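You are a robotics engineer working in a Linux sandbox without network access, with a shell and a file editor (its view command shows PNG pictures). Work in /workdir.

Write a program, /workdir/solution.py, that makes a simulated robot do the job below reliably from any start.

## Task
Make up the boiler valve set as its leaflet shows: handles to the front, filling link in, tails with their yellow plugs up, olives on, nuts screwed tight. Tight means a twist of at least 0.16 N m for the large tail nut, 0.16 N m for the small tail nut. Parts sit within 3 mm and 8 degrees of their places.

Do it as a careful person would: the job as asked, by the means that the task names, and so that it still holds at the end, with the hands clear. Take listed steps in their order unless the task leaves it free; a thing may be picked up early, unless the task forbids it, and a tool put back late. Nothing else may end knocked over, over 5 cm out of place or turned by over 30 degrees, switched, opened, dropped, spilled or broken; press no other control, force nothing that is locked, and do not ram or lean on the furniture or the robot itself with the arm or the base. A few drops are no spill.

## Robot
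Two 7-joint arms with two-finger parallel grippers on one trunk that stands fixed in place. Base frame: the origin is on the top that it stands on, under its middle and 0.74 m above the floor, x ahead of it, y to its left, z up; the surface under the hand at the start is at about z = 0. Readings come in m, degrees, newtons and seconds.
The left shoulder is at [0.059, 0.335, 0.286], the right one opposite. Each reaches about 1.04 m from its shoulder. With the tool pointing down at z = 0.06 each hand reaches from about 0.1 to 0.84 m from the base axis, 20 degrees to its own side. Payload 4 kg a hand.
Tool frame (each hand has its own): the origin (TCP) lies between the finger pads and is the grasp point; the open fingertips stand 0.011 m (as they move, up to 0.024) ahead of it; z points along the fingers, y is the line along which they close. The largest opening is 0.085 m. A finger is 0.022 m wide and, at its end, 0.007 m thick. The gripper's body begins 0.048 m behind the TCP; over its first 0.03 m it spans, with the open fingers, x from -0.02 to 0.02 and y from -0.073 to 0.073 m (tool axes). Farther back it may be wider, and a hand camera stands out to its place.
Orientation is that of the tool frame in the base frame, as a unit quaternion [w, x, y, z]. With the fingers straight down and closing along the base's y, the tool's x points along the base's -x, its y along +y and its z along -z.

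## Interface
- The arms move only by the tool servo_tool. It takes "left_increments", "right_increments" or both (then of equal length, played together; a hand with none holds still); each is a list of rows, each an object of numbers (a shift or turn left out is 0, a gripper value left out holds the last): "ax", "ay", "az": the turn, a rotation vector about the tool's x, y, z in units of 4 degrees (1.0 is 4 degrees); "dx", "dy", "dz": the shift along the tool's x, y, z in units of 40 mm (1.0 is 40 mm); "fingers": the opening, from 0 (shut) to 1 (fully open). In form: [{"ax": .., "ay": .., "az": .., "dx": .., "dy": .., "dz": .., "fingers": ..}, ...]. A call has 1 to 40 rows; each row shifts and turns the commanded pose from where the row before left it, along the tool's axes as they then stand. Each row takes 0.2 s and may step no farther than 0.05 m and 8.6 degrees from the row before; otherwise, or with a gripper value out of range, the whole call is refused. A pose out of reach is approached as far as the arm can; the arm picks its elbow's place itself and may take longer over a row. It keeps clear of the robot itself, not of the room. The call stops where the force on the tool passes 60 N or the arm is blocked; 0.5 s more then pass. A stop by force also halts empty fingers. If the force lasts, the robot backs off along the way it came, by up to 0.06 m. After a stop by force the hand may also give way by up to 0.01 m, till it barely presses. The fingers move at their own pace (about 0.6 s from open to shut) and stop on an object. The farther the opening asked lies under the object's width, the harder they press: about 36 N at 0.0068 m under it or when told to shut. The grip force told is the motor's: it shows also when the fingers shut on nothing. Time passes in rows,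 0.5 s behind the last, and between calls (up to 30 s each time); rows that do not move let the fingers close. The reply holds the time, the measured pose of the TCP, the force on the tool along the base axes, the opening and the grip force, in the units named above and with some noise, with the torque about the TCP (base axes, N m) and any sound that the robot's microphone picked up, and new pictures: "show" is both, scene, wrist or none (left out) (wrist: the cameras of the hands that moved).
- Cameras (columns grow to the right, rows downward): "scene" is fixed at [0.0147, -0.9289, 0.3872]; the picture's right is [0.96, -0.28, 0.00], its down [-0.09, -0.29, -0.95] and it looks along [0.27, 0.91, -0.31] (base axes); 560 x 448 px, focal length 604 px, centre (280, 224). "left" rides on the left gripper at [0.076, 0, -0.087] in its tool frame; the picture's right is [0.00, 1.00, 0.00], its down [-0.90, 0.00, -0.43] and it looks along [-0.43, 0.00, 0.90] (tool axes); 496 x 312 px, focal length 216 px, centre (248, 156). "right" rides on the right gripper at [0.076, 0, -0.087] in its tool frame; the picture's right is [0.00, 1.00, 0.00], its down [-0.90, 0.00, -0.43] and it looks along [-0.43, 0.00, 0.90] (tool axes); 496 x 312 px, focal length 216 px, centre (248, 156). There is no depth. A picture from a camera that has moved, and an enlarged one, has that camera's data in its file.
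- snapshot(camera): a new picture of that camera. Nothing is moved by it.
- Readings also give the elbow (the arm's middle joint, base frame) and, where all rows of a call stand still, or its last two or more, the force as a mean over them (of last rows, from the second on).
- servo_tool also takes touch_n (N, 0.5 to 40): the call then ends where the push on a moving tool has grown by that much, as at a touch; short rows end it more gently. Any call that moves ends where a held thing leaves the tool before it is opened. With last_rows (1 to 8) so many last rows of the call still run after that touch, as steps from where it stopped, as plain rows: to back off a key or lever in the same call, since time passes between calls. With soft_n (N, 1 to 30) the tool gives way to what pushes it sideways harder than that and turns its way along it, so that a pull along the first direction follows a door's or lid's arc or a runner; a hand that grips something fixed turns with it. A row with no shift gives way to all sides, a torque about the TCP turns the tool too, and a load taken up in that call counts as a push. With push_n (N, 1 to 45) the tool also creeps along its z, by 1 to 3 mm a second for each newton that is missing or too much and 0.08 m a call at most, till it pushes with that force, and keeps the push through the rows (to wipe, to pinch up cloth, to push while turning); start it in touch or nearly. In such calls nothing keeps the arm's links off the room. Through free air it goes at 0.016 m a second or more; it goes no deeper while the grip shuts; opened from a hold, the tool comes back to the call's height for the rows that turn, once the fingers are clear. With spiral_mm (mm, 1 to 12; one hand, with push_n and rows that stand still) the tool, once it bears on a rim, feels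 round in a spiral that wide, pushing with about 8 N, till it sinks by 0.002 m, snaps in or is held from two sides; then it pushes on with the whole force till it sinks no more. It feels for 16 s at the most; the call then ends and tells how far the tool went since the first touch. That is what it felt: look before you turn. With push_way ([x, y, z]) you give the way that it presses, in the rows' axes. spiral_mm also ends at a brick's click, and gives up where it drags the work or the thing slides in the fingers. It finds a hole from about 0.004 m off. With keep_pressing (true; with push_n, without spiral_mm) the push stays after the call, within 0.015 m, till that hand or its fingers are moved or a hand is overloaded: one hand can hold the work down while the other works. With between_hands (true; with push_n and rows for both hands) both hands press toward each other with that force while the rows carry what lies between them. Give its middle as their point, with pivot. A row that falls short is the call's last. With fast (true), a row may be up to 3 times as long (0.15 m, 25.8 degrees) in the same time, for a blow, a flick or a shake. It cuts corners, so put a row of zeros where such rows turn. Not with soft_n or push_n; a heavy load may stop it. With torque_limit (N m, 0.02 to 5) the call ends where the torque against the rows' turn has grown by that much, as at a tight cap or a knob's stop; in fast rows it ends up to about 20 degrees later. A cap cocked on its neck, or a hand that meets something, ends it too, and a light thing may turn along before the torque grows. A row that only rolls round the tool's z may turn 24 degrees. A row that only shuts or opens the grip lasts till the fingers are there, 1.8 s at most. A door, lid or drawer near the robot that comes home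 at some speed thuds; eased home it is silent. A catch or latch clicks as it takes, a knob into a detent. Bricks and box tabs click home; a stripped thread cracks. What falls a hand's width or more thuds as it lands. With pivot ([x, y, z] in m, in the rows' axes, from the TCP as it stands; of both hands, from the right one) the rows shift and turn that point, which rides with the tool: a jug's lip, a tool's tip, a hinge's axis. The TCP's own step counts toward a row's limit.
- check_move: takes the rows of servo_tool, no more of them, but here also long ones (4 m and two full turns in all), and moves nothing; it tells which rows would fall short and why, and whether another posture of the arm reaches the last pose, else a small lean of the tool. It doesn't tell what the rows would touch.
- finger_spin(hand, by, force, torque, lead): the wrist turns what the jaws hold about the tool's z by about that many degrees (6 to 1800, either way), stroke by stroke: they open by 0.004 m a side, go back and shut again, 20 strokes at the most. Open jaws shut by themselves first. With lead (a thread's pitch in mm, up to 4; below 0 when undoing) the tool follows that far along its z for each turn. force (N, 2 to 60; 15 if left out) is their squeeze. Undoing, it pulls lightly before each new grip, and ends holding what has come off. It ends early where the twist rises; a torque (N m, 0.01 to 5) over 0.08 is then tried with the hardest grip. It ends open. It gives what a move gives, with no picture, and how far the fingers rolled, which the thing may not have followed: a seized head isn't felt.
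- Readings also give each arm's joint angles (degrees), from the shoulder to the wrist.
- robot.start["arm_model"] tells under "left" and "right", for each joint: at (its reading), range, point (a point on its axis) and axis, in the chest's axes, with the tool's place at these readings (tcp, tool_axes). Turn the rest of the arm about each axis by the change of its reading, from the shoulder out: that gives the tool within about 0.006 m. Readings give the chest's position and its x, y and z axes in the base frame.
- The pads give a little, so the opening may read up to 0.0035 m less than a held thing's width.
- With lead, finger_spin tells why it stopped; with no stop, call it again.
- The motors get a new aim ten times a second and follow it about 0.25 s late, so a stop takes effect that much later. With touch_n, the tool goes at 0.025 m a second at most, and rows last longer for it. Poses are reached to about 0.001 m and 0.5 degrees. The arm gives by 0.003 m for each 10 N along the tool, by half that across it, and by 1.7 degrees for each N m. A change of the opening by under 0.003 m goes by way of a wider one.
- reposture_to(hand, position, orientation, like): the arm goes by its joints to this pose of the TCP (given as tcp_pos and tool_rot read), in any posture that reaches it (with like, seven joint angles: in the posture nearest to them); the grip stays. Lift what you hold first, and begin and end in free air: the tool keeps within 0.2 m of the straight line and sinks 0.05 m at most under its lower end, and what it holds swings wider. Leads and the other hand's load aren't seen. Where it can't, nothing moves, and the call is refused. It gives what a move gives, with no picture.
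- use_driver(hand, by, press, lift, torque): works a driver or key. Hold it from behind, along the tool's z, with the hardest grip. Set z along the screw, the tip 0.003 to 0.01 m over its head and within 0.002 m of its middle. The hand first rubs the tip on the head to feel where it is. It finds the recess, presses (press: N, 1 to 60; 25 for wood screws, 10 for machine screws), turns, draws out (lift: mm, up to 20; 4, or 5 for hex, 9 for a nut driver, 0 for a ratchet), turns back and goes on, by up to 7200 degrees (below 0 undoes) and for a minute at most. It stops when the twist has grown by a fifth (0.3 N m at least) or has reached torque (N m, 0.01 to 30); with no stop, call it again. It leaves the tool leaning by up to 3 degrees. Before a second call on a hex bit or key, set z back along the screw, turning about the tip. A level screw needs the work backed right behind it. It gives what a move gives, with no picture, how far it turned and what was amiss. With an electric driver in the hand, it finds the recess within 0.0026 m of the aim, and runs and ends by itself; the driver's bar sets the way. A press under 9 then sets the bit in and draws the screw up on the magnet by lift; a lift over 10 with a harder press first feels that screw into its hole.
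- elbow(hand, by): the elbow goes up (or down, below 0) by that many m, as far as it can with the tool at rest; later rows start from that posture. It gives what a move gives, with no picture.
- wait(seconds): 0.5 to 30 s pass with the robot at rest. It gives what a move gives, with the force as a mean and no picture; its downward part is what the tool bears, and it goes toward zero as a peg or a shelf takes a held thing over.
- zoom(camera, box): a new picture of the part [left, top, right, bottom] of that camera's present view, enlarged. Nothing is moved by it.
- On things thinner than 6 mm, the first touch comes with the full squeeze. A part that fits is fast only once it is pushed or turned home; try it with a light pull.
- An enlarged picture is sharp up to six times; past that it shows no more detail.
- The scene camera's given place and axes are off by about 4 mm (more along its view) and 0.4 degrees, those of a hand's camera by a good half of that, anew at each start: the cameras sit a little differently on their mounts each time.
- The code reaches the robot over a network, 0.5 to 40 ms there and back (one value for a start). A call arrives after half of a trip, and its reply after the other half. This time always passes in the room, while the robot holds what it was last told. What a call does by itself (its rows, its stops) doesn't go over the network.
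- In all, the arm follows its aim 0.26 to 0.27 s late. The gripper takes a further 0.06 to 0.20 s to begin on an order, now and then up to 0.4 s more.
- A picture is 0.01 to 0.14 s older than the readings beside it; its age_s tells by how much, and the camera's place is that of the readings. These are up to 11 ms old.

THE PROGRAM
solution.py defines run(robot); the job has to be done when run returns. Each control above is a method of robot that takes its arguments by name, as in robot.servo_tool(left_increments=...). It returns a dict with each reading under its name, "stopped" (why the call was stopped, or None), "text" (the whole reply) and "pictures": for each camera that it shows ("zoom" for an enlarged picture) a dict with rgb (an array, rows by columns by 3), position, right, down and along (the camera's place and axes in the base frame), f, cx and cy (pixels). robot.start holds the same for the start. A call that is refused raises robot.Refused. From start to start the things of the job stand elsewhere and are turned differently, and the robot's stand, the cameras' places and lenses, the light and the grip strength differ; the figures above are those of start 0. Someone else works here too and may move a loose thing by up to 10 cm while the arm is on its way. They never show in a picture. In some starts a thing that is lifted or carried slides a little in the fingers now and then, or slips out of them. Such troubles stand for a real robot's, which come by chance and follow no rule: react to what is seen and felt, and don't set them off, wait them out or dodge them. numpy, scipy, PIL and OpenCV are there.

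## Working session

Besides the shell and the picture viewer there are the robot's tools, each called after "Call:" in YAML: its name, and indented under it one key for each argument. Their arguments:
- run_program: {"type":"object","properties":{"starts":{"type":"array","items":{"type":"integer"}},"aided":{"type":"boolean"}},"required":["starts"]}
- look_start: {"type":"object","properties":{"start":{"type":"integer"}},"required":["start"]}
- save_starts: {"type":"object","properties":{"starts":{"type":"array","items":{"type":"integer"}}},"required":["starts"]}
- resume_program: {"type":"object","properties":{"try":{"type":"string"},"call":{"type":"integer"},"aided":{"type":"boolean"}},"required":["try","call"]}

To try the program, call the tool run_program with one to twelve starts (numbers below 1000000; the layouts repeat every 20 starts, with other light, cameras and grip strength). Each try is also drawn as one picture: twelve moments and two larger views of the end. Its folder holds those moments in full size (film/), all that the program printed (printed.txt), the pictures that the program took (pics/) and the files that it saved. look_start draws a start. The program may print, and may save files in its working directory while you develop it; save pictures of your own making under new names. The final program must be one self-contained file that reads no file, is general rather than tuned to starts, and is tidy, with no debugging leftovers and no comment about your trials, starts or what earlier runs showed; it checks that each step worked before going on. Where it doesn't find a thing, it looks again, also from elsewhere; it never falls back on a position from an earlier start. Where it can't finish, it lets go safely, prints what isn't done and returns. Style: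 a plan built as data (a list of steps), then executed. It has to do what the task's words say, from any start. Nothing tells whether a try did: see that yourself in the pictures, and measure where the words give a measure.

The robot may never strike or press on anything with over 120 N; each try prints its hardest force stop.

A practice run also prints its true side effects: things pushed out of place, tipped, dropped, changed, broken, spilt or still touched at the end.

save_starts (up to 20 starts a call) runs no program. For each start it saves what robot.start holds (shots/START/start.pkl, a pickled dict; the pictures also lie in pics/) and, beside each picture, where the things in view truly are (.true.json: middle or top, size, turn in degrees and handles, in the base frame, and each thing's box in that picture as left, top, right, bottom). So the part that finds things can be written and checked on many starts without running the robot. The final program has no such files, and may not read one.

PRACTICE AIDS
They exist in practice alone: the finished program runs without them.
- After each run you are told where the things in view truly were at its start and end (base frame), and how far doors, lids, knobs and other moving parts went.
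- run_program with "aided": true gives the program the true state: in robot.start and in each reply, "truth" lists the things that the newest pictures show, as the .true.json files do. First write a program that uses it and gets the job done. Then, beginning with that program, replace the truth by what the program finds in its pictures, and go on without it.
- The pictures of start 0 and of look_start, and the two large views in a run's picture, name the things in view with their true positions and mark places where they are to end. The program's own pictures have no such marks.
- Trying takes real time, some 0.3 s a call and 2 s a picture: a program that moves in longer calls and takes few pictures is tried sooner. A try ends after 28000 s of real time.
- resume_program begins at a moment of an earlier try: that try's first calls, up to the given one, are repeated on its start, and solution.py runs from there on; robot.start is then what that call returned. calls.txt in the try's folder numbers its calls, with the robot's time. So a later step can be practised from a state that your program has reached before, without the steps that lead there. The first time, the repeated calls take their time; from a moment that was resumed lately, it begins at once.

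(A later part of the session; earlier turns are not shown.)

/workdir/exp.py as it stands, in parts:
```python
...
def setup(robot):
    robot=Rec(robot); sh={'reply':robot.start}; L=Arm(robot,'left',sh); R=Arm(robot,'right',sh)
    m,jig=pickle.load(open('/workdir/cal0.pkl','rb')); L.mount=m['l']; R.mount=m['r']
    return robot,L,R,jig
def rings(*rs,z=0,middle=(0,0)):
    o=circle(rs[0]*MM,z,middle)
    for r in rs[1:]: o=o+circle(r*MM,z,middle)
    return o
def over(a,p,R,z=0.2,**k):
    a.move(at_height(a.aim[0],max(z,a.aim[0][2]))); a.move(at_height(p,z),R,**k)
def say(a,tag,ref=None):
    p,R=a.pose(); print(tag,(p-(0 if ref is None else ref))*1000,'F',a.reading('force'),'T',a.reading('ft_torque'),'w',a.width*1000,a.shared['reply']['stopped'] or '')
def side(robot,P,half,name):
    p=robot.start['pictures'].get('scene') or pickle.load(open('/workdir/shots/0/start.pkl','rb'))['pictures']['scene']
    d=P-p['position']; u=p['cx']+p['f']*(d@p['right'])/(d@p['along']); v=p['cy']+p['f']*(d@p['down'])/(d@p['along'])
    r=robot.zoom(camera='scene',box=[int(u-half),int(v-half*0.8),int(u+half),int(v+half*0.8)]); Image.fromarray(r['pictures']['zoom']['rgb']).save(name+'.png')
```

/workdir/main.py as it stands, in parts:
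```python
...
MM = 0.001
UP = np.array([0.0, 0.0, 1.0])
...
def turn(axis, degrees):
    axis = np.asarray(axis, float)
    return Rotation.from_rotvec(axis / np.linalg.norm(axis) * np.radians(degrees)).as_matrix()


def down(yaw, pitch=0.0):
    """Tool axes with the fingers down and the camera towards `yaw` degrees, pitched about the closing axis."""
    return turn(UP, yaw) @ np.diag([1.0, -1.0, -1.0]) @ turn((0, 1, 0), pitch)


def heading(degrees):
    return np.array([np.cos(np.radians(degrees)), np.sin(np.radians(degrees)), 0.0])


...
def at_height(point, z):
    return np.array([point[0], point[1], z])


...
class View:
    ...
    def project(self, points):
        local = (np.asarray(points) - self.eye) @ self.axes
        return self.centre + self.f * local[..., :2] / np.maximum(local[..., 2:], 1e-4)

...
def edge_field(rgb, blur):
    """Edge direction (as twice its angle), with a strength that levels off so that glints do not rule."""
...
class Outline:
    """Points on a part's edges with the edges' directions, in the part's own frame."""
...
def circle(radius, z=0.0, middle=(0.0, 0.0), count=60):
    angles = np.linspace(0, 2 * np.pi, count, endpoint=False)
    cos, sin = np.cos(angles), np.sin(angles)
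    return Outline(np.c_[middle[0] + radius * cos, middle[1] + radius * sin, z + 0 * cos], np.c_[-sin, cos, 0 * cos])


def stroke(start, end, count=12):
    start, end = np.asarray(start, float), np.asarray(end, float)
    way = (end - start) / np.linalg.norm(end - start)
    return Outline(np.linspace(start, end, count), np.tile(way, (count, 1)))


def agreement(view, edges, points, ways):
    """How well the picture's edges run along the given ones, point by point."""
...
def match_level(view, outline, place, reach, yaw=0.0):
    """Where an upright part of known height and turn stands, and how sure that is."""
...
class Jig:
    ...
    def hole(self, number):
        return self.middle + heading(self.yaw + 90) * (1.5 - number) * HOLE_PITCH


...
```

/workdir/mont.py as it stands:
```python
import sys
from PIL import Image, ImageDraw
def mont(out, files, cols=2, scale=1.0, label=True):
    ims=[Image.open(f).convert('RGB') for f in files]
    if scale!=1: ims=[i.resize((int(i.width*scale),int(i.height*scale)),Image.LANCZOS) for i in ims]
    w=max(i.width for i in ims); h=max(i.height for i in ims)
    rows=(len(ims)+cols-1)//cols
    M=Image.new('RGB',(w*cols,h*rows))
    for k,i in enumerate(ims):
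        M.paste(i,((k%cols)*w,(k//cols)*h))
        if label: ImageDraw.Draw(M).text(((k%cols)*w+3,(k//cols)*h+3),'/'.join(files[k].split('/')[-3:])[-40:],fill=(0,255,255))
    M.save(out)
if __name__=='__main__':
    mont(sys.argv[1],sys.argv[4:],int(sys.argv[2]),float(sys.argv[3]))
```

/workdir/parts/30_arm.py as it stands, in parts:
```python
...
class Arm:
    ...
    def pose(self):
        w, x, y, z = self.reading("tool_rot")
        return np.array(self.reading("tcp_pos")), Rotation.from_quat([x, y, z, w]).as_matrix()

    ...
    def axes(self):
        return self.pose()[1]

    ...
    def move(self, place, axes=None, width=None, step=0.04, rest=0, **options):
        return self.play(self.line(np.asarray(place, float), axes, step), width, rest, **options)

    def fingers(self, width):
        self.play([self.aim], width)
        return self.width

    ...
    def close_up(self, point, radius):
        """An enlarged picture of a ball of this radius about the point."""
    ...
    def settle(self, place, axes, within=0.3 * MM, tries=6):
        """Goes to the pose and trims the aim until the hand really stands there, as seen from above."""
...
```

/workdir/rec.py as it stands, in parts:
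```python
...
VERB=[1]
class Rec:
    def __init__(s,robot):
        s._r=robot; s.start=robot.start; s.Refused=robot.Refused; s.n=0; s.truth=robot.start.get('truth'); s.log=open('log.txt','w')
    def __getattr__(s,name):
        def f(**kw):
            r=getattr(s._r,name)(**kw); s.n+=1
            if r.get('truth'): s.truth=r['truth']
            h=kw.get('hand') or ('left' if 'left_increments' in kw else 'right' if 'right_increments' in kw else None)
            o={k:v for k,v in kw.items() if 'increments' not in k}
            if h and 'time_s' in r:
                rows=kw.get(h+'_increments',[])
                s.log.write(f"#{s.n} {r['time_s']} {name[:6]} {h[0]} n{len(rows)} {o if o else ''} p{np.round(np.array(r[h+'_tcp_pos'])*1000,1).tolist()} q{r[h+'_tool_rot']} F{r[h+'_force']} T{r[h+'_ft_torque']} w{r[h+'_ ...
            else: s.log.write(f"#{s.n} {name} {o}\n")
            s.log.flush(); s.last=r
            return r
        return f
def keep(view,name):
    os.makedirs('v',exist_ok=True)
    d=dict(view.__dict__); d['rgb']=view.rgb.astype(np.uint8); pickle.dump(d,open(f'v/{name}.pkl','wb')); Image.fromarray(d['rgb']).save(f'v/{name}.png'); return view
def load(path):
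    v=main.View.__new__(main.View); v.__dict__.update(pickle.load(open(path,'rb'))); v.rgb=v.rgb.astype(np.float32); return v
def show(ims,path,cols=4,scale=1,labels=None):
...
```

View /workdir/tmp/m.png

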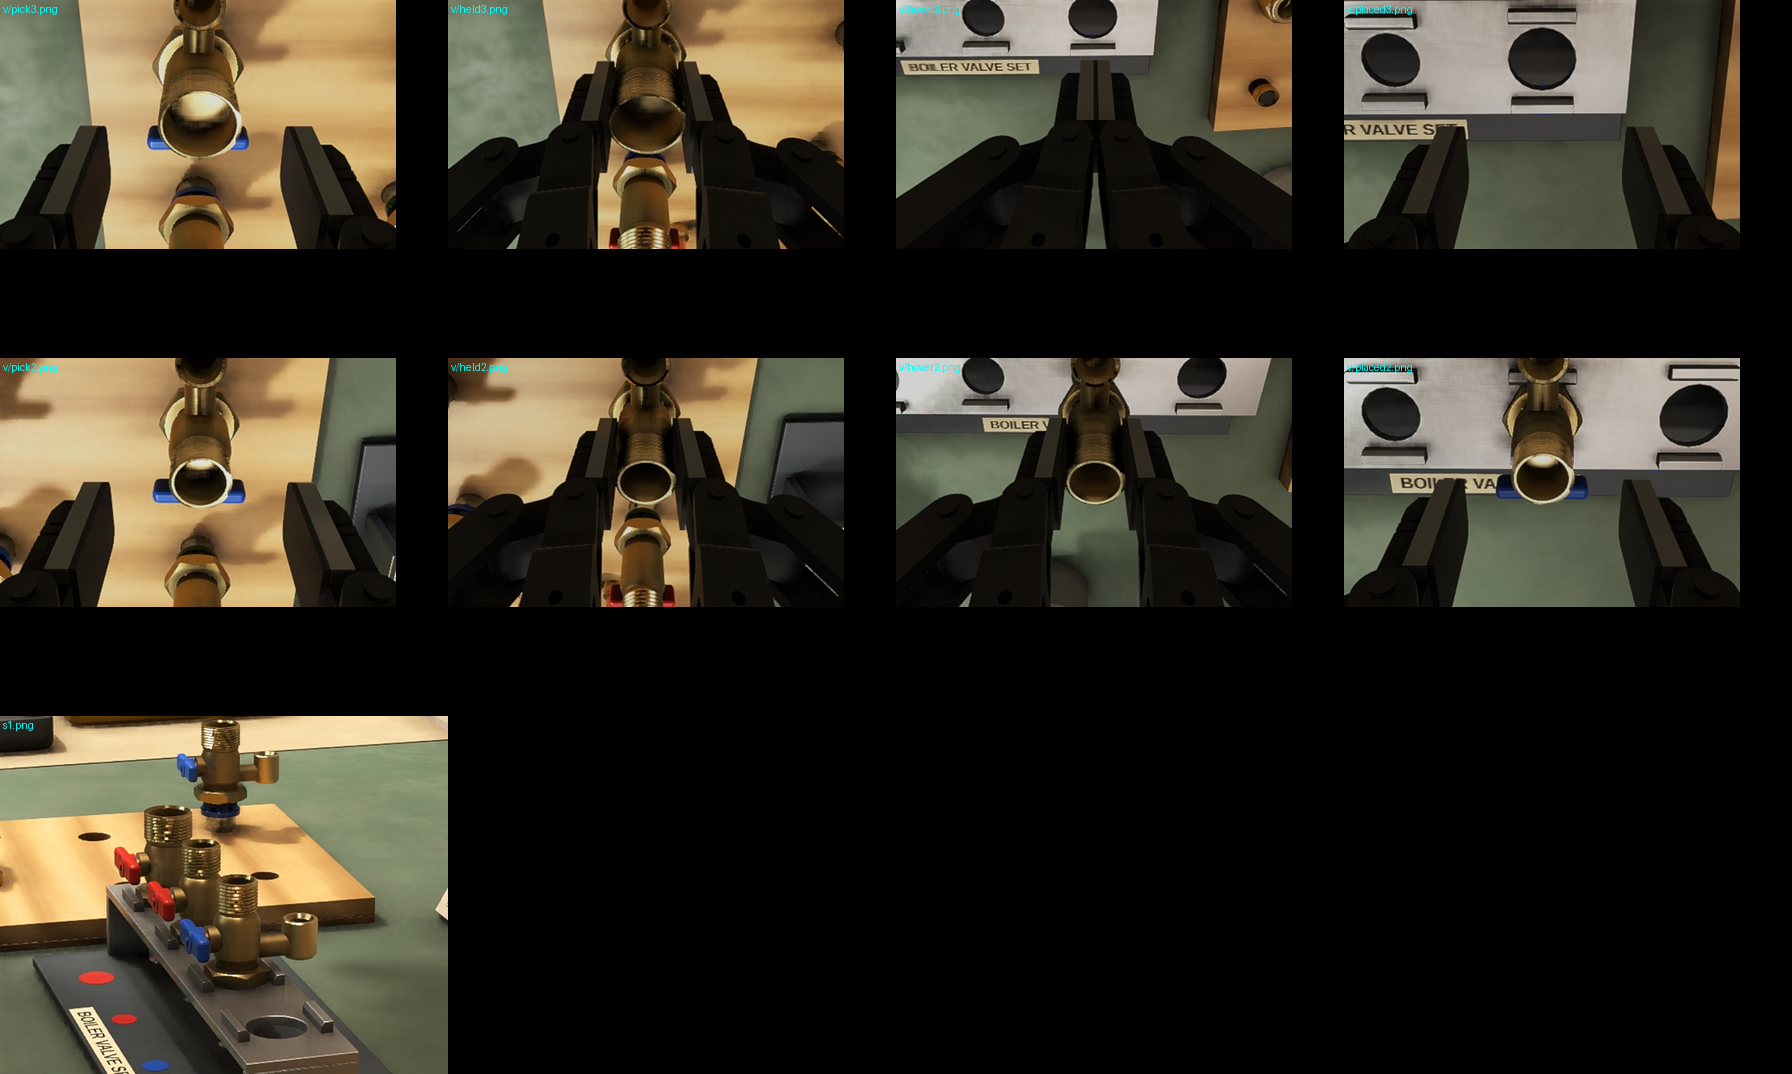

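```bash
cd /workdir/runs/009_start0; sed -n 17,22p log.txt | cut -c1-420; grep -m1 "touch_n.*stopped in" log.txt | cut -c1-600; grep seen printed.txt | head -1; cd /workdir; python3 - <<'EOF'
from exp import *
m,jig=pickle.load(open('cal0.pkl','rb'))
for n in (2,1,0):
    v=load(f'runs/009_start0/v/placed{n}.pkl'); o=rings(12,12.95) if n==0 else rings(8.5,9.5)
    for z in (0.103,):
        c,s=match_level(v,o,at_height(jig.hole(n),z),0.003); print(n,(c-jig.hole(n))*1000,s)
EOF
```

```text
#17 zoom {'camera': 'left', 'box': [111, 133, 388, 308]}
#18 24.4 servo_ l n3  p[388.8, 326.7, 113.1] q[0.0, 1.0, -0.016, -0.001] F[0.6, 0.0, -2.8] T[-0.01, 0.01, 0.0] w26.1 g35.8 J[2, 21, 2, 124, -1, 35, 2]  
#19 25.5 servo_ l n3  p[389.4, 326.3, 216.8] q[0.0, 1.0, -0.016, 0.0] F[0.6, -0.3, -0.5] T[-0.03, 0.01, -0.01] w10.6 g2.3 J[2, 9, 2, 114, 0, 56, 2]  {'heard': 'thud'}
#20 26.6 servo_ l n12  p[379.5, 281.5, 216.5] q[0.0, 1.0, -0.016, 0.0] F[-0.1, 0.6, 0.3] T[0.0, 0.02, 0.03] w0.2 g28.9 J[7, 9, -1, 115, 0, 56, -7] stopped in row 3 (left hand): the held thing left the tool; the commanded pose is now the measured one {'stopped in row 3 (left hand)': 'the held thing left the tool; the commanded pose is now the measured one'}
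#21 29.6 servo_ l n12  p[285.3, -118.6, 138.4] q[-0.002, 1.0, 0.002, 0.001] F[-0.2, 1.0, 0.7] T[0.02, -0.01, -0.01] w0.2 g28.9 J[57, 36, -10, 89, 7, 56, -70]  
#22 30.3 servo_ l n1  p[285.4, -118.3, 138.5] q[-0.001, 1.0, 0.002, 0.001] F[0.5, 0.2, -0.8] T[-0.01, -0.02, -0.02] w0.2 g29.3 J[57, 36, -10, 89, 7, 55, -70]  
#70 75.7 servo_ l n5 {'touch_n': 8} p[285.0, -52.9, 99.4] q[0.0, 1.0, 0.002, -0.001] F[0.6, -0.2, -2.4] T[-0.02, -0.02, 0.0] w23.4 g35.8 J[50, 34, -14, 103, 11, 44, -70] stopped in row 5 (left hand): the force on the tool changed by as much as was asked; the commanded pose now lies on the row's line, as far along as the tool got {'stopped in row 5 (left hand)': "the force on the tool changed by as much as was asked; the commanded pose now lies on the row's line, as far along as the tool got"}
  seen (array([ 0.28, -0.12,  0.1 ]), 0.09794977582659335) [ 0.28 -0.12  0.05]
2 [ 0.41 -0.02 53.  ] 0.7900047601369147
1 [ 0.11 -0.54 53.  ] 0.7610242763864694
0 [-0.22  0.64 53.  ] 0.7393568849141343
```

```bash
cd /workdir
cat > solution.py <<'EOF'
import sys; sys.path.insert(0,'/workdir')
from exp import *
def run(robot):
    robot,L,R,jig=setup(robot)
    V=[((0.3894,0.3273),1,3)]
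    for xy,large,n in V:
        c=np.r_[xy,0.092]; o=rings(12,12.95) if large else rings(8.5,9.5); G=down(-2.7)
        over(L,c,G,0.16,width=0.05); L.move(c+UP*0.035,rest=1)
        c,s=match_level(keep(L.close_up(c,0.04),f'pick{n}'),o,c,0.004); print('valve',n,c*1000,s)
        g=c-UP*0.004
        L.settle(g,G); say(L,'at',g); L.fingers(0); say(L,'shut',g)
        p,A=L.pose(); rel=A.T@(c-p)
        L.move(L.aim[0]+UP*0.025,step=0.01); say(L,'up',g+UP*0.025)
        G2=down(jig.yaw); rel[1]=0
        seat=jig.hole(n)+UP*0.0533-G2@rel
        over(L,seat,G2,0.215); L.settle(seat+UP*0.038,G2); say(L,'hover',seat)
        st=L.move(at_height(L.aim[0],seat[2]-0.005),step=0.003,touch_n=8); say(L,'down',seat)
        L.fingers(0.045); L.move(at_height(L.aim[0],0.14),rest=1)
    # ports from above and from the hover
    P=(jig.hole(2)+jig.hole(3))/2+[0.034,0,0.033]
    for k,(yaw,off) in enumerate(((0,-0.06),(0,0),(-90,0))):
        L.move(at_height(P+heading(yaw)*off,0.145),down(yaw),rest=1); keep(L.close_up(P,0.045),f'ports{k}')
    c=np.array([0.212,0.273,0.04])
    over(L,np.array([0.3,0.2,0]),down(-90),0.2)
    for k,(yaw,pitch,off) in enumerate(((-90,-28,[0,0.03,0.06]),(0,-25,[-0.02,0,0.06]),(0,-50,[0.0,0,0.1]))):
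        L.move(c+off,down(yaw,pitch),rest=1); keep(L.close_up(c,0.04),f'link{k}'); say(L,'link',c+off)
    over(L,np.array([0.35,0.3,0]),down(0),0.25)
    P=np.array([0.33,-0.4,0.25]); R.move(P,down(-16+90),rest=1)
    for w in (42,32,24,17):
        R.fingers(w*MM); side(robot,P+UP*0.035,90,f'g{w}'); print(R.pose())
    R.move(P,down(-16),rest=1); side(robot,P+UP*0.035,90,f'gs')
EOF
```

```text
(no output)
```

Call:
resume_program:
  try: "009_start0"
  call: 135
  aided: true

```text
start 0: the program crashed; ended at 145 s after 4 calls; force stops 0; side effects: none; picture: runs/010_start0/film.png
truly, at the start (base frame, m): large red-handled valve middle [0.294, 0.33, 0.049], turned -92.0 degrees; large plugged copper tail middle [0.378, -0.426, 0.051], turned -86.0 degrees; large tail olive middle [0.223, -0.438, 0.028], turned -86.0 degrees; small red-handled valve middle [0.29, 0.215, 0.049], turned -92.0 degrees; small plugged copper tail middle [0.364, -0.241, 0.051], turned -86.0 degrees; small tail olive middle [0.209, -0.252, 0.029], turned -86.0 degrees; small blue-handled valve middle [0.394, 0.212, 0.049], turned -92.0 degrees; small plugged copper tail middle [0.369, -0.302, 0.051], turned -86.0 degrees; small tail olive middle [0.214, -0.314, 0.029], turned -86.0 degrees; large blue-handled valve middle [0.397, 0.327, 0.049], turned -92.0 degrees; large plugged copper tail middle [0.373, -0.364, 0.051], turned -86.0 degrees; large tail olive middle [0.219, -0.376, 0.028], turned -86.0 degrees; filling link middle [0.212, 0.273, 0.029], turned -92.0 degrees; large tail nut middle [0.298, -0.432, 0.026], turned -86.0 degrees; small tail nut middle [0.284, -0.247, 0.026], turned -86.0 degrees; small tail nut middle [0.298, -0.298, 0.026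], turned 77.0 degrees
truly, at the end (base frame, m): large red-handled valve middle [0.28, 0.079, 0.06], turned -90.0 degrees; large plugged copper tail middle [0.378, -0.426, 0.051], turned -86.0 degrees; large tail olive middle [0.223, -0.438, 0.028], turned -86.0 degrees; small red-handled valve middle [0.28, 0.012, 0.06], turned -90.0 degrees; small plugged copper tail middle [0.364, -0.241, 0.051], turned -86.0 degrees; small tail olive middle [0.209, -0.252, 0.029], turned -86.0 degrees; small blue-handled valve middle [0.294, -0.053, 0.06], turned -90.0 degrees; small plugged copper tail middle [0.369, -0.302, 0.051], turned -86.0 degrees; small tail olive middle [0.214, -0.314, 0.029], turned -86.0 degrees; large blue-handled valve middle [0.397, 0.327, 0.049], turned -93.0 degrees; large plugged copper tail middle [0.373, -0.364, 0.051], turned -86.0 degrees; large tail olive middle [0.219, -0.376, 0.028], turned -86.0 degrees; filling link middle [0.212, 0.273, 0.029], turned -92.0 degrees; large tail nut middle [0.298, -0.432, 0.026], turned -86.0 degrees; small tail nut middle [0.284, -0.247, 0.026], turned -86.0 degrees; small tail nut middle [0.298, -0.298, 0.026], turned 77.0 degrees
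Traceback (most recent call last):
  File "solution.py", line 9, in run
    c,s=match_level(keep(L.close_up(c,0.04),f'pick{n}'),o,c,0.004); print('valve',n,c*1000,s)
                         ~~~~~~~~~~^^^^^^^^
  File "/workdir/main.py", line 300, in close_up
    lens = self.robot.start["pictures"][self.side]
           ~~~~~~~~~~~~~~~~~~~~~~~~~~~~^^^^^^^^^^^
KeyError: 'left'
```

```bash
cd /workdir; ls; python3 - <<'EOF'
s=open('rec.py').read()
s=s.replace("s._r=robot; s.start=robot.start;","s._r=robot; s.start=fill(robot.start);")
s=s.replace("class Rec:","""def fill(start):
    import re
    n=int(re.search(r'start(\\d+)',os.getcwd()).group(1))%20
    base=pickle.load(open(f'/workdir/shots/{n}/start.pkl','rb')); d=dict(start)
    d['pictures']={**base['pictures'],**(start.get('pictures') or {})}; d.setdefault('arm_model',base['arm_model']); return d
class Rec:""")
s=s.replace("('left','right','chest')","('left','right','chest','stopped in')")
open('rec.py','w').write(s)
EOF
cat solution.py | head -8
```

```text
__pycache__
ba.py
ba2.py
ba3.py
build.py
cal0.pkl
dev.py
exp.py
main.py
mont.py
parts
pics
rec.py
runs
shots
solution.py
start0
t1.py
tmp
import sys; sys.path.insert(0,'/workdir')
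from exp import *
def run(robot):
    robot,L,R,jig=setup(robot)
    V=[((0.3894,0.3273),1,3)]
    for xy,large,n in V:
        c=np.r_[xy,0.092]; o=rings(12,12.95) if large else rings(8.5,9.5); G=down(-2.7)
        over(L,c,G,0.16,width=0.05); L.move(c+UP*0.035,rest=1)
```

Call:
resume_program:
  try: "009_start0"
  call: 135
  aided: true

```text
start 0: the program ran to its end; ended at 203 s after 59 calls; force stops 0; side effects: none; picture: runs/011_start0/film.png
truly, at the start (base frame, m): large red-handled valve middle [0.294, 0.33, 0.049], turned -92.0 degrees; large plugged copper tail middle [0.378, -0.426, 0.051], turned -86.0 degrees; large tail olive middle [0.223, -0.438, 0.028], turned -86.0 degrees; small red-handled valve middle [0.29, 0.215, 0.049], turned -92.0 degrees; small plugged copper tail middle [0.364, -0.241, 0.051], turned -86.0 degrees; small tail olive middle [0.209, -0.252, 0.029], turned -86.0 degrees; small blue-handled valve middle [0.394, 0.212, 0.049], turned -92.0 degrees; small plugged copper tail middle [0.369, -0.302, 0.051], turned -86.0 degrees; small tail olive middle [0.214, -0.314, 0.029], turned -86.0 degrees; large blue-handled valve middle [0.397, 0.327, 0.049], turned -92.0 degrees; large plugged copper tail middle [0.373, -0.364, 0.051], turned -86.0 degrees; large tail olive middle [0.219, -0.376, 0.028], turned -86.0 degrees; filling link middle [0.212, 0.273, 0.029], turned -92.0 degrees; large tail nut middle [0.298, -0.432, 0.026], turned -86.0 degrees; small tail nut middle [0.284, -0.247, 0.026], turned -86.0 degrees; small tail nut middle [0.298, -0.298, 0.026], turned 77.0 degrees
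truly, at the end (base frame, m): large red-handled valve middle [0.28, 0.079, 0.06], turned -90.0 degrees; large plugged copper tail middle [0.378, -0.426, 0.051], turned -86.0 degrees; large tail olive middle [0.223, -0.438, 0.028], turned -86.0 degrees; small red-handled valve middle [0.28, 0.012, 0.06], turned -90.0 degrees; small plugged copper tail middle [0.364, -0.241, 0.051], turned -86.0 degrees; small tail olive middle [0.209, -0.252, 0.029], turned -86.0 degrees; small blue-handled valve middle [0.294, -0.053, 0.06], turned -90.0 degrees; small plugged copper tail middle [0.369, -0.302, 0.051], turned -86.0 degrees; small tail olive middle [0.214, -0.314, 0.029], turned -86.0 degrees; large blue-handled valve middle [0.293, -0.119, 0.06], turned -90.0 degrees; large plugged copper tail middle [0.373, -0.364, 0.051], turned -86.0 degrees; large tail olive middle [0.219, -0.376, 0.028], turned -86.0 degrees; filling link middle [0.212, 0.273, 0.029], turned -92.0 degrees; large tail nut middle [0.298, -0.432, 0.026], turned -86.0 degrees; small tail nut middle [0.284, -0.247, 0.026], turned -86.0 degrees; small tail nut middle [0.298, -0.298, 0.026], turned 77.0 degrees
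valve 3 [388.59 327.3   92.  ] 0.6363835808328474
at [ 0.31 -0.1   0.3 ] F [0.1, -0.4, -0.2] T [-0.04, 0.01, -0.01] w 50.3 
shut [ 0.41 -0.1   0.3 ] F [-0.4, 0.6, -1.0] T [-0.03, -0.01, 0.0] w 26.0 
up [-0.09 -0.4  -0.5 ] F [-0.3, 0.8, -2.1] T [0.03, -0.02, -0.02] w 25.7 
hover [ 0.26 -0.35 38.3 ] F [0.4, 0.0, -3.2] T [0.01, 0.01, 0.03] w 25.7 
down [-0.14 -0.05 23.  ] F [0.6, -0.4, -2.0] T [-0.01, 0.04, -0.01] w 25.7 stopped in row 8 (left hand): the force on the tool changed by as much as was asked; the commanded pose now lies on the row's line, as far along as the tool got
link [ 0.6  0.3 -3.1] F [0.2, -0.4, 0.0] T [0.01, 0.0, 0.0] w 45.6 
link [ 0.9  0.1 -2.5] F [0.6, -0.4, -0.6] T [-0.01, -0.01, -0.03] w 45.6 
link [ 0.3  1.  -2.7] F [0.0, 0.2, 0.0] T [0.01, 0.02, 0.01] w 45.6 
(array([ 0.33, -0.4 ,  0.25]), array([[ 0.28,  0.96,  0.  ],
       [ 0.96, -0.28, -0.  ],
       [ 0.  ,  0.  , -1.  ]]))
(array([ 0.33, -0.4 ,  0.25]), array([[ 0.28,  0.96,  0.  ],
       [ 0.96, -0.28, -0.  ],
       [ 0.  ,  0.  , -1.  ]]))
(array([ 0.33, -0.4 ,  0.25]), array([[ 0.28,  0.96,  0.  ],
       [ 0.96, -0.28, -0.  ],
       [ 0.  ,  0.  , -1.  ]]))
(array([ 0.33, -0.4 ,  0.25]), array([[ 0.28,  0.96,  0.  ],
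       [ 0.96, -0.28, -0.  ],
       [ 0.  ,  0.  , -1.  ]]))
```

```bash
cd /workdir/runs/011_start0; sed -n 10,26p log.txt | cut -c1-200; python3 /workdir/mont.py /workdir/tmp/m.png 4 0.9 v/ports?.png v/link?.png g42.png g32.png g24.png g17.png gs.png
```

```text
#10 149.5 servo_ l n1  p[388.0, 326.5, 88.5] q[-0.004, 1.0, -0.024, -0.002] F[-0.7, 0.3, 0.3] T[-0.01, -0.02, -0.01] w50.3 g0.0 J[-3, 24, -5, 126, 5, 30, -3]  
#11 150.3 servo_ l n1  p[388.3, 328.1, 87.4] q[0.001, 1.0, -0.02, 0.001] F[0.0, 0.4, -0.4] T[0.0, -0.04, 0.01] w50.3 g0.1 J[-4, 24, -5, 126, 4, 30, -2]  
#12 151.0 servo_ l n1  p[388.9, 327.2, 88.3] q[0.001, 1.0, -0.023, 0.001] F[0.1, -0.4, -0.2] T[-0.04, 0.01, -0.01] w50.3 g0.0 J[-4, 24, -6, 126, 4, 30, -2]  
#13 152.2 servo_ l n1  p[389.0, 327.2, 88.3] q[0.001, 1.0, -0.023, 0.001] F[-0.4, 0.6, -1.0] T[-0.03, -0.01, 0.0] w26.0 g36.1 J[-4, 24, -6, 126, 4, 30, -2]  
#14 153.4 servo_ l n3  p[388.5, 326.9, 112.5] q[0.001, 1.0, -0.024, 0.0] F[-0.3, 0.8, -2.1] T[0.03, -0.02, -0.02] w25.7 g35.5 J[-5, 21, -6, 124, 4, 35, -1]  
#15 154.5 servo_ l n3  p[387.7, 326.6, 215.3] q[0.001, 1.0, -0.023, 0.001] F[0.9, 0.4, -2.6] T[-0.01, -0.01, -0.01] w25.7 g35.8 J[-6, 9, -7, 115, 1, 56, 1]  
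#16 157.6 servo_ l n12  p[285.4, -119.2, 214.2] q[0.004, 1.0, -0.002, 0.002] F[-0.1, 0.8, -2.7] T[0.01, 0.03, -0.01] w25.7 g35.8 J[50, 32, -21, 83, 12, 67, -73]  
#17 158.8 servo_ l n3  p[285.2, -119.7, 136.6] q[0.0, 1.0, 0.001, 0.002] F[-0.6, 0.5, -3.3] T[0.0, -0.01, -0.02] w25.7 g35.6 J[52, 38, -19, 89, 14, 56, -75]  
#18 159.6 servo_ l n1  p[285.3, -118.7, 136.4] q[-0.001, 1.0, 0.001, 0.002] F[0.0, 1.4, -2.5] T[0.02, 0.03, -0.01] w25.7 g36.1 J[52, 37, -19, 89, 14, 56, -75]  
#19 160.3 servo_ l n1  p[285.1, -119.7, 137.9] q[-0.001, 1.0, 0.001, 0.002] F[0.5, -0.3, -3.1] T[0.0, -0.01, 0.02] w25.7 g35.4 J[52, 37, -19, 89, 14, 56, -75]  
#20 161.1 servo_ l n1  p[285.4, -118.5, 137.5] q[0.003, 1.0, 0.001, -0.004] F[-0.3, -0.5, -3.4] T[0.02, -0.03, -0.01] w25.7 g35.7 J[51, 37, -19, 89, 14, 56, -74]  
#21 161.8 servo_ l n1  p[285.3, -119.9, 138.0] q[-0.001, 1.0, -0.003, 0.002] F[-0.7, -0.7, -2.3] T[0.02, 0.01, 0.01] w25.7 g35.6 J[52, 37, -19, 89, 14, 56, -75]  
#22 162.6 servo_ l n1  p[285.5, -118.7, 137.9] q[-0.001, 1.0, -0.003, 0.001] F[-0.5, 0.2, -3.4] T[0.02, 0.0, 0.02] w25.7 g36.1 J[52, 37, -19, 89, 14, 56, -74]  
#23 163.4 servo_ l n1  p[285.5, -119.5, 137.9] q[-0.002, 1.0, 0.001, -0.003] F[0.4, 0.0, -3.2] T[0.01, 0.01, 0.03] w25.7 g35.2 J[51, 38, -19, 88, 14, 57, -75]  
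#24 165.6 servo_ l n15 {'touch_n': 8} p[285.1, -119.2, 122.6] q[-0.002, 1.0, 0.002, -0.002] F[0.6, -0.4, -2.0] T[-0.01, 0.04, -0.01] w25.7 g35.9 J[52, 39, -19, 90, 14, 54, -75] stopped in row 8 (left 
#25 166.8 servo_ l n1  p[285.1, -119.2, 122.7] q[0.003, 1.0, 0.002, -0.003] F[0.3, 0.0, 0.1] T[0.02, 0.01, 0.02] w45.5 g0.1 J[51, 38, -19, 90, 14, 54, -75]  
#26 167.7 servo_ l n2  p[284.8, -119.1, 140.7] q[0.003, 1.0, 0.002, -0.003] F[0.4, 0.1, -0.4] T[0.01, 0.05, 0.01] w45.5 g0.0 J[51, 37, -19, 89, 13, 56, -74]  
```

View /workdir/tmp/m.png

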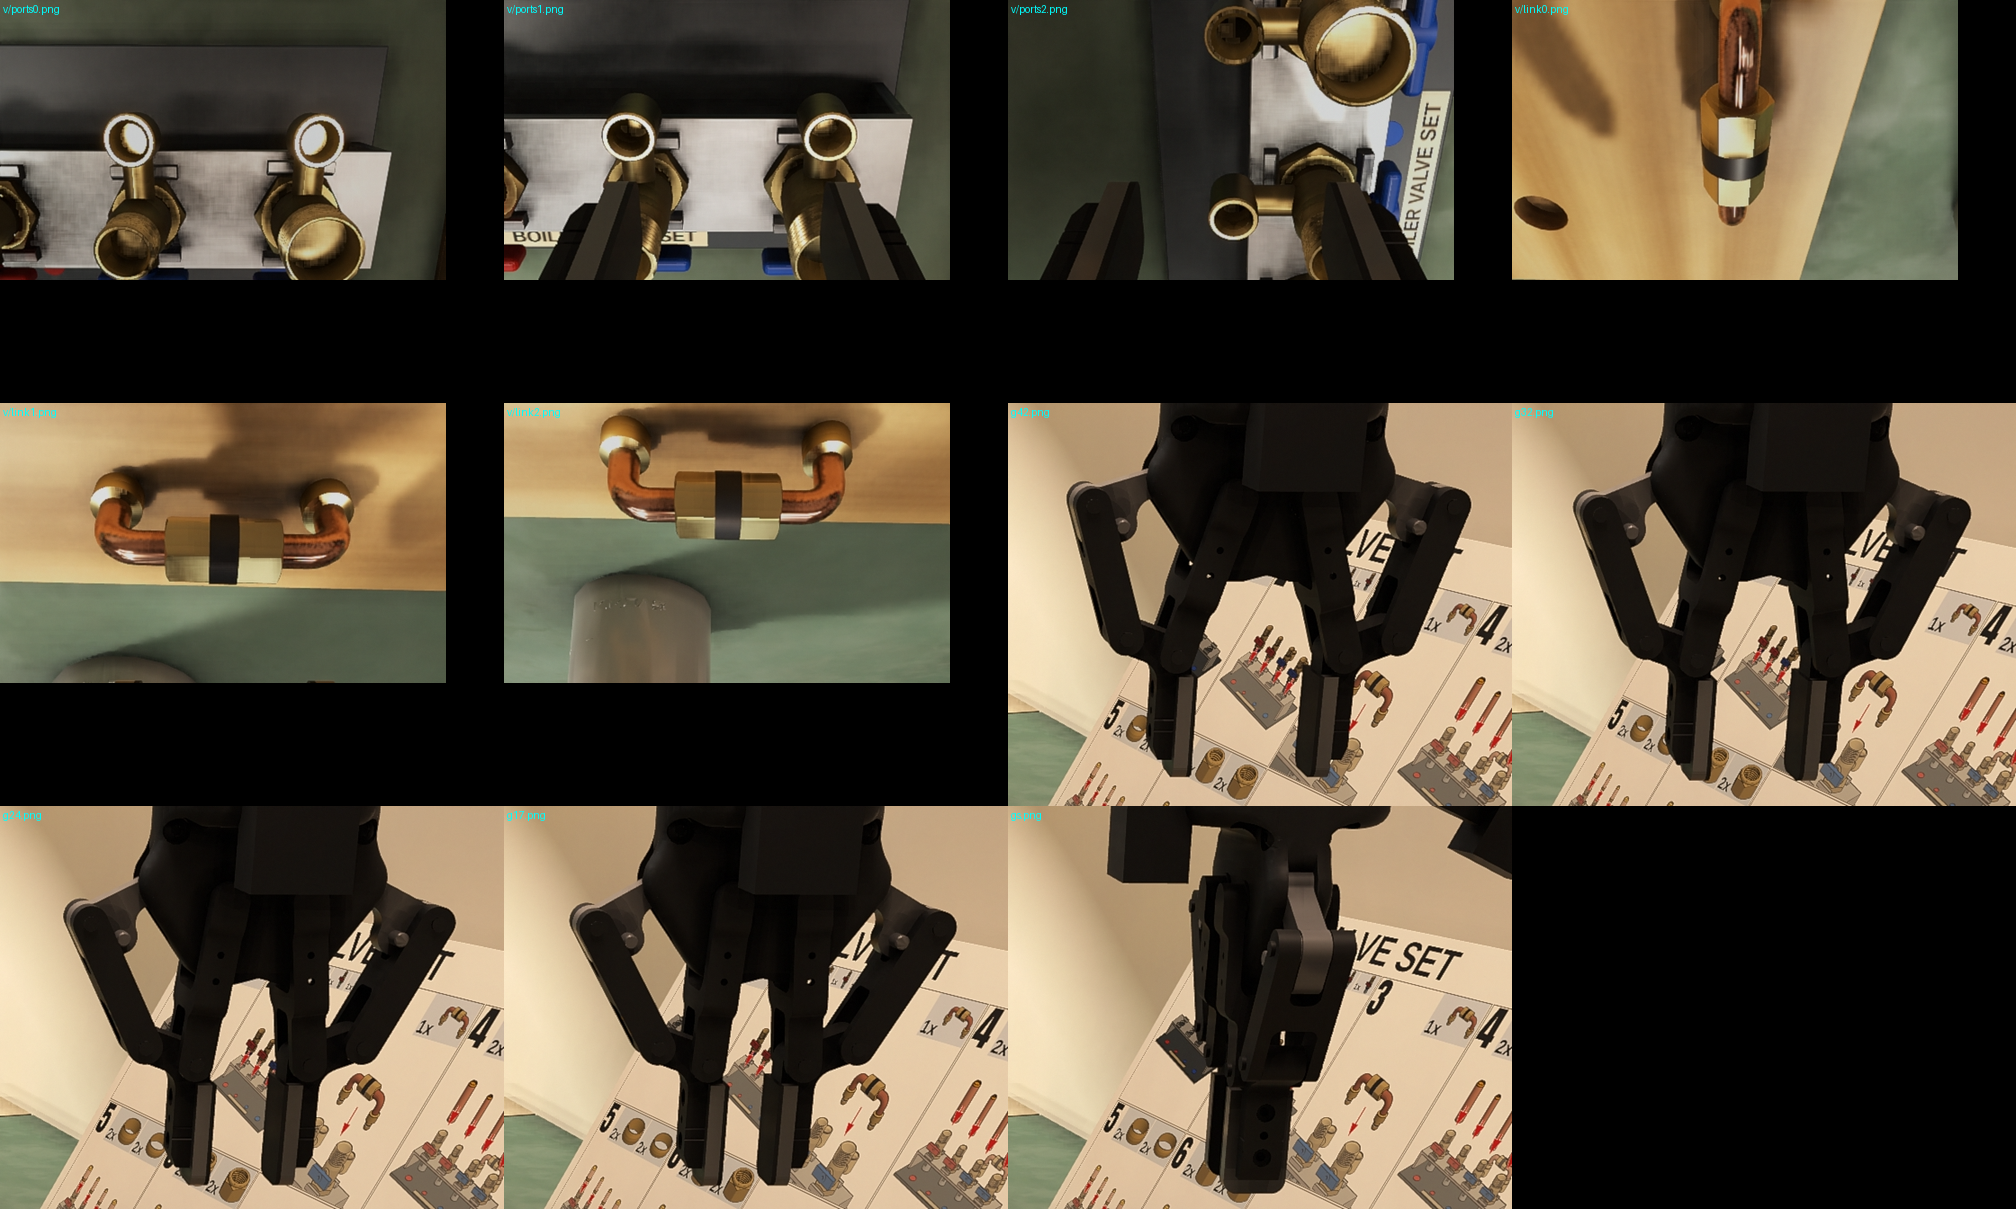

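```bash
cd /workdir
sed -n '145,152p' runs/011_start0/calls.txt; wc -l runs/011_start0/calls.txt; cat > solution.py <<'EOF'
import sys; sys.path.insert(0,'/workdir')
from exp import *
def run(robot):
    robot,L,R,jig=setup(robot)
    def tr(tag):
        keep(L.close_up(L.tcp-UP*0.02,0.05),tag); say(L,tag)
        print([(t['centre'],t['yaw'],t['tilt'],t['foot_top_z']) for t in robot.truth if 'large blue' in t['name']])
    tr('a')
    L.move(L.aim[0]+UP*0.025,step=0.01); tr('b')
    L.move(at_height(L.aim[0],0.215)); tr('c')
    L.move([0.285,-0.119,0.215]); tr('d')
    L.move([0.285,-0.119,0.17]); tr('e')
EOF
```

```text
145 149.5 s servo_tool
146 150.3 s servo_tool
147 151.0 s servo_tool
148 152.2 s servo_tool
149 153.4 s servo_tool
150 154.5 s servo_tool
151 157.6 s servo_tool
152 158.8 s servo_tool
194 runs/011_start0/calls.txt
```

Call:
resume_program:
  try: "011_start0"
  call: 148
  aided: true

```text
start 0: the program ran to its end; ended at 163 s after 14 calls; force stops 0; side effects: vs back valve is still touched; picture: runs/012_start0/film.png
truly, at the start (base frame, m): large red-handled valve middle [0.294, 0.33, 0.049], turned -92.0 degrees; large plugged copper tail middle [0.378, -0.426, 0.051], turned -86.0 degrees; large tail olive middle [0.223, -0.438, 0.028], turned -86.0 degrees; small red-handled valve middle [0.29, 0.215, 0.049], turned -92.0 degrees; small plugged copper tail middle [0.364, -0.241, 0.051], turned -86.0 degrees; small tail olive middle [0.209, -0.252, 0.029], turned -86.0 degrees; small blue-handled valve middle [0.394, 0.212, 0.049], turned -92.0 degrees; small plugged copper tail middle [0.369, -0.302, 0.051], turned -86.0 degrees; small tail olive middle [0.214, -0.314, 0.029], turned -86.0 degrees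; large blue-handled valve middle [0.397, 0.327, 0.049], turned -92.0 degrees; large plugged copper tail middle [0.373, -0.364, 0.051], turned -86.0 degrees; large tail olive middle [0.219, -0.376, 0.028], turned -86.0 degrees; filling link middle [0.212, 0.273, 0.029], turned -92.0 degrees; large tail nut middle [0.298, -0.432, 0.026], turned -86.0 degrees; small tail nut middle [0.284, -0.247, 0.026], turned -86.0 degrees; small tail nut middle [0.298, -0.298, 0.026], turned 77.0 degrees
truly, at the end (base frame, m): large red-handled valve middle [0.28, 0.079, 0.06], turned -90.0 degrees; large plugged copper tail middle [0.378, -0.426, 0.051], turned -86.0 degrees; large tail olive middle [0.223, -0.438, 0.028], turned -86.0 degrees; small red-handled valve middle [0.28, 0.012, 0.06], turned -90.0 degrees; small plugged copper tail middle [0.364, -0.241, 0.051], turned -86.0 degrees; small tail olive middle [0.209, -0.252, 0.029], turned -86.0 degrees; small blue-handled valve middle [0.294, -0.053, 0.06], turned -90.0 degrees; small plugged copper tail middle [0.369, -0.302, 0.051], turned -86.0 degrees; small tail olive middle [0.214, -0.314, 0.029], turned -86.0 degrees; large blue-handled valve middle [0.293, -0.12, 0.128], turned -93.0 degrees; large plugged copper tail middle [0.373, -0.364, 0.051], turned -86.0 degrees; large tail olive middle [0.219, -0.376, 0.028], turned -86.0 degrees; filling link middle [0.212, 0.273, 0.029], turned -92.0 degrees; large tail nut middle [0.298, -0.432, 0.026], turned -86.0 degrees; small tail nut middle [0.284, -0.247, 0.026], turned -86.0 degrees; small tail nut middle [0.298, -0.298, 0.026], turned 77.0 degrees
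a [388.7 327.4  88.4] F [0.1, -0.2, 0.6] T [-0.02, -0.01, 0.02] w 25.8 
[([0.397, 0.327, 0.049], -93.0, 0, [0.005, 0.092])]
b [388.1 326.5 113.1] F [0.8, -0.5, -2.5] T [0.0, 0.01, 0.03] w 25.8 
[([0.396, 0.326, 0.073], -93.0, 0, [0.029, 0.117])]
c [388.5 325.8 213.7] F [0.1, 0.2, -3.0] T [-0.04, 0.01, -0.02] w 25.8 
[([0.396, 0.326, 0.174], -93.0, 0, [0.13, 0.218])]
d [ 284.4 -120.4  213.3] F [0.3, 0.2, -3.5] T [-0.01, -0.01, 0.0] w 25.8 
[([0.292, -0.121, 0.174], -93.0, 0, [0.13, 0.217])]
e [ 285.1 -119.5  167.5] F [0.5, 0.4, -2.8] T [0.01, -0.01, -0.01] w 25.8 
[([0.293, -0.12, 0.128], -93.0, 0, [0.084, 0.171])]
```

```bash
cd /workdir; cat >> exp.py <<'EOF'
def draw(v,o,place,axes=np.eye(3),scale=2,im=None,col=(0,255,0)):
    im=cv2.resize(np.clip(v.rgb,0,255).astype(np.uint8),None,fx=scale,fy=scale,interpolation=cv2.INTER_CUBIC) if im is None else im
    for u in v.project(place+o.points@axes.T)*scale: cv2.circle(im,(int(u[0]),int(u[1])),1,col,-1)
    return im
def profile(v,c,lo=0.003,hi=0.019):
    E=edge_field(v.rgb,1.0); rs=np.arange(lo,hi,0.00005); s=np.array([agreement(v,E,c+circle(r).points,circle(r).ways).mean() for r in rs])
    return ' '.join('%.2f:%.2f'%(rs[i]*1000,s[i]) for i in range(1,len(s)-1) if s[i]>s[i-1] and s[i]>=s[i+1] and s[i]>0.3)
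EOF
cat > t1.py <<'EOF'
from exp import *
m,jig=pickle.load(open('cal0.pkl','rb'))
V=[load(f'runs/011_start0/v/ports{k}.pkl') for k in range(3)]
for n in (2,3):
  for z in (0.080,0.082,0.084):
    o=[]
    for v in V:
        c0=at_height(jig.hole(n)+[0.034,0,0],z)
        c,s,r=max((match_level(v,rings(r,r+2),c0,0.003)+(r,) for r in (5.2,5.6,6,6.4)),key=lambda b:b[1]); o.append(((c-jig.hole(n))[:2]*1000,round(s,2),profile(v,c,0.004,0.01)))
    print(n,z,*o)
def link_outline(zc=0.0405,hl=0.0165,af=0.010,band=0.0042,rb=0.0112,zcol=0.024):
    ac=af/np.cos(np.pi/6); o=None
    for x,z in ((0,ac),(af,ac/2),(af,-ac/2),(-af,ac/2)):
        for s in (-1,1):
            e=stroke((x,s*0.006,zc+z),(x,s*0.014,zc+z),6); o=e if o is None else o+e
    a=np.radians(np.linspace(-10,110,14))
    for s in (-1,1):
        o=o+Outline(np.c_[rb*np.cos(a),s*band+0*a,zc+rb*np.sin(a)],np.c_[-np.sin(a),0*a,np.cos(a)])
        o=o+circle(0.0075,zcol,(0,s*0.033),24)+circle(0.0075,0.017,(0,s*0.033),24)
    return o
ims=[]
for k in (1,2,0):
    v=load(f'runs/011_start0/v/link{k}.pkl'); ims.append(draw(v,link_outline(),np.array([0.2123,0.273,0]),turn(UP,-1.7))[60:500,100:900])
show(ims,'tmp/m.png',2)
EOF
python3 t1.py
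```

```text
2 0.08 (array([33.33,  0.26]), 0.77, '6.50:0.75 7.15:0.84 8.45:0.80') (array([33.42, -0.07]), 0.7, '4.80:0.30 7.05:0.86 8.40:0.82') (array([33.42,  0.04]), 0.77, '6.95:0.89 8.35:0.81')
2 0.082 (array([33.59, -0.15]), 0.78, '6.45:0.75 7.05:0.83 8.35:0.81') (array([34.41, -0.56]), 0.74, '6.90:0.86 8.35:0.82') (array([33.46, -1.41]), 0.79, '6.85:0.88 8.25:0.81')
2 0.084 (array([33.91, -1.14]), 0.79, '5.55:0.56 6.70:0.84 7.60:0.65 8.40:0.82') (array([35.5 , -1.03]), 0.76, '6.80:0.85 8.30:0.82') (array([33.48, -2.74]), 0.81, '6.75:0.89 8.15:0.81')
3 0.08 (array([33.38, -0.56]), 0.72, '7.10:0.83 8.35:0.76') (array([33.32, -0.23]), 0.67, '7.05:0.85 8.40:0.82') (array([33.66,  0.17]), 0.48, '6.65:0.43 8.60:0.60')
3 0.082 (array([33.72,  0.  ]), 0.72, '6.95:0.83 8.35:0.78') (array([34.36,  0.26]), 0.71, '6.95:0.85 8.35:0.82') (array([33.77, -0.43]), 0.51, '6.50:0.42 8.55:0.62')
3 0.084 (array([33.83,  0.86]), 0.75, '5.50:0.48 6.75:0.82 7.50:0.60 8.35:0.79') (array([35.37,  0.79]), 0.73, '6.85:0.84 8.25:0.82') (array([33.79, -0.96]), 0.52, '6.40:0.43 8.40:0.62')
```

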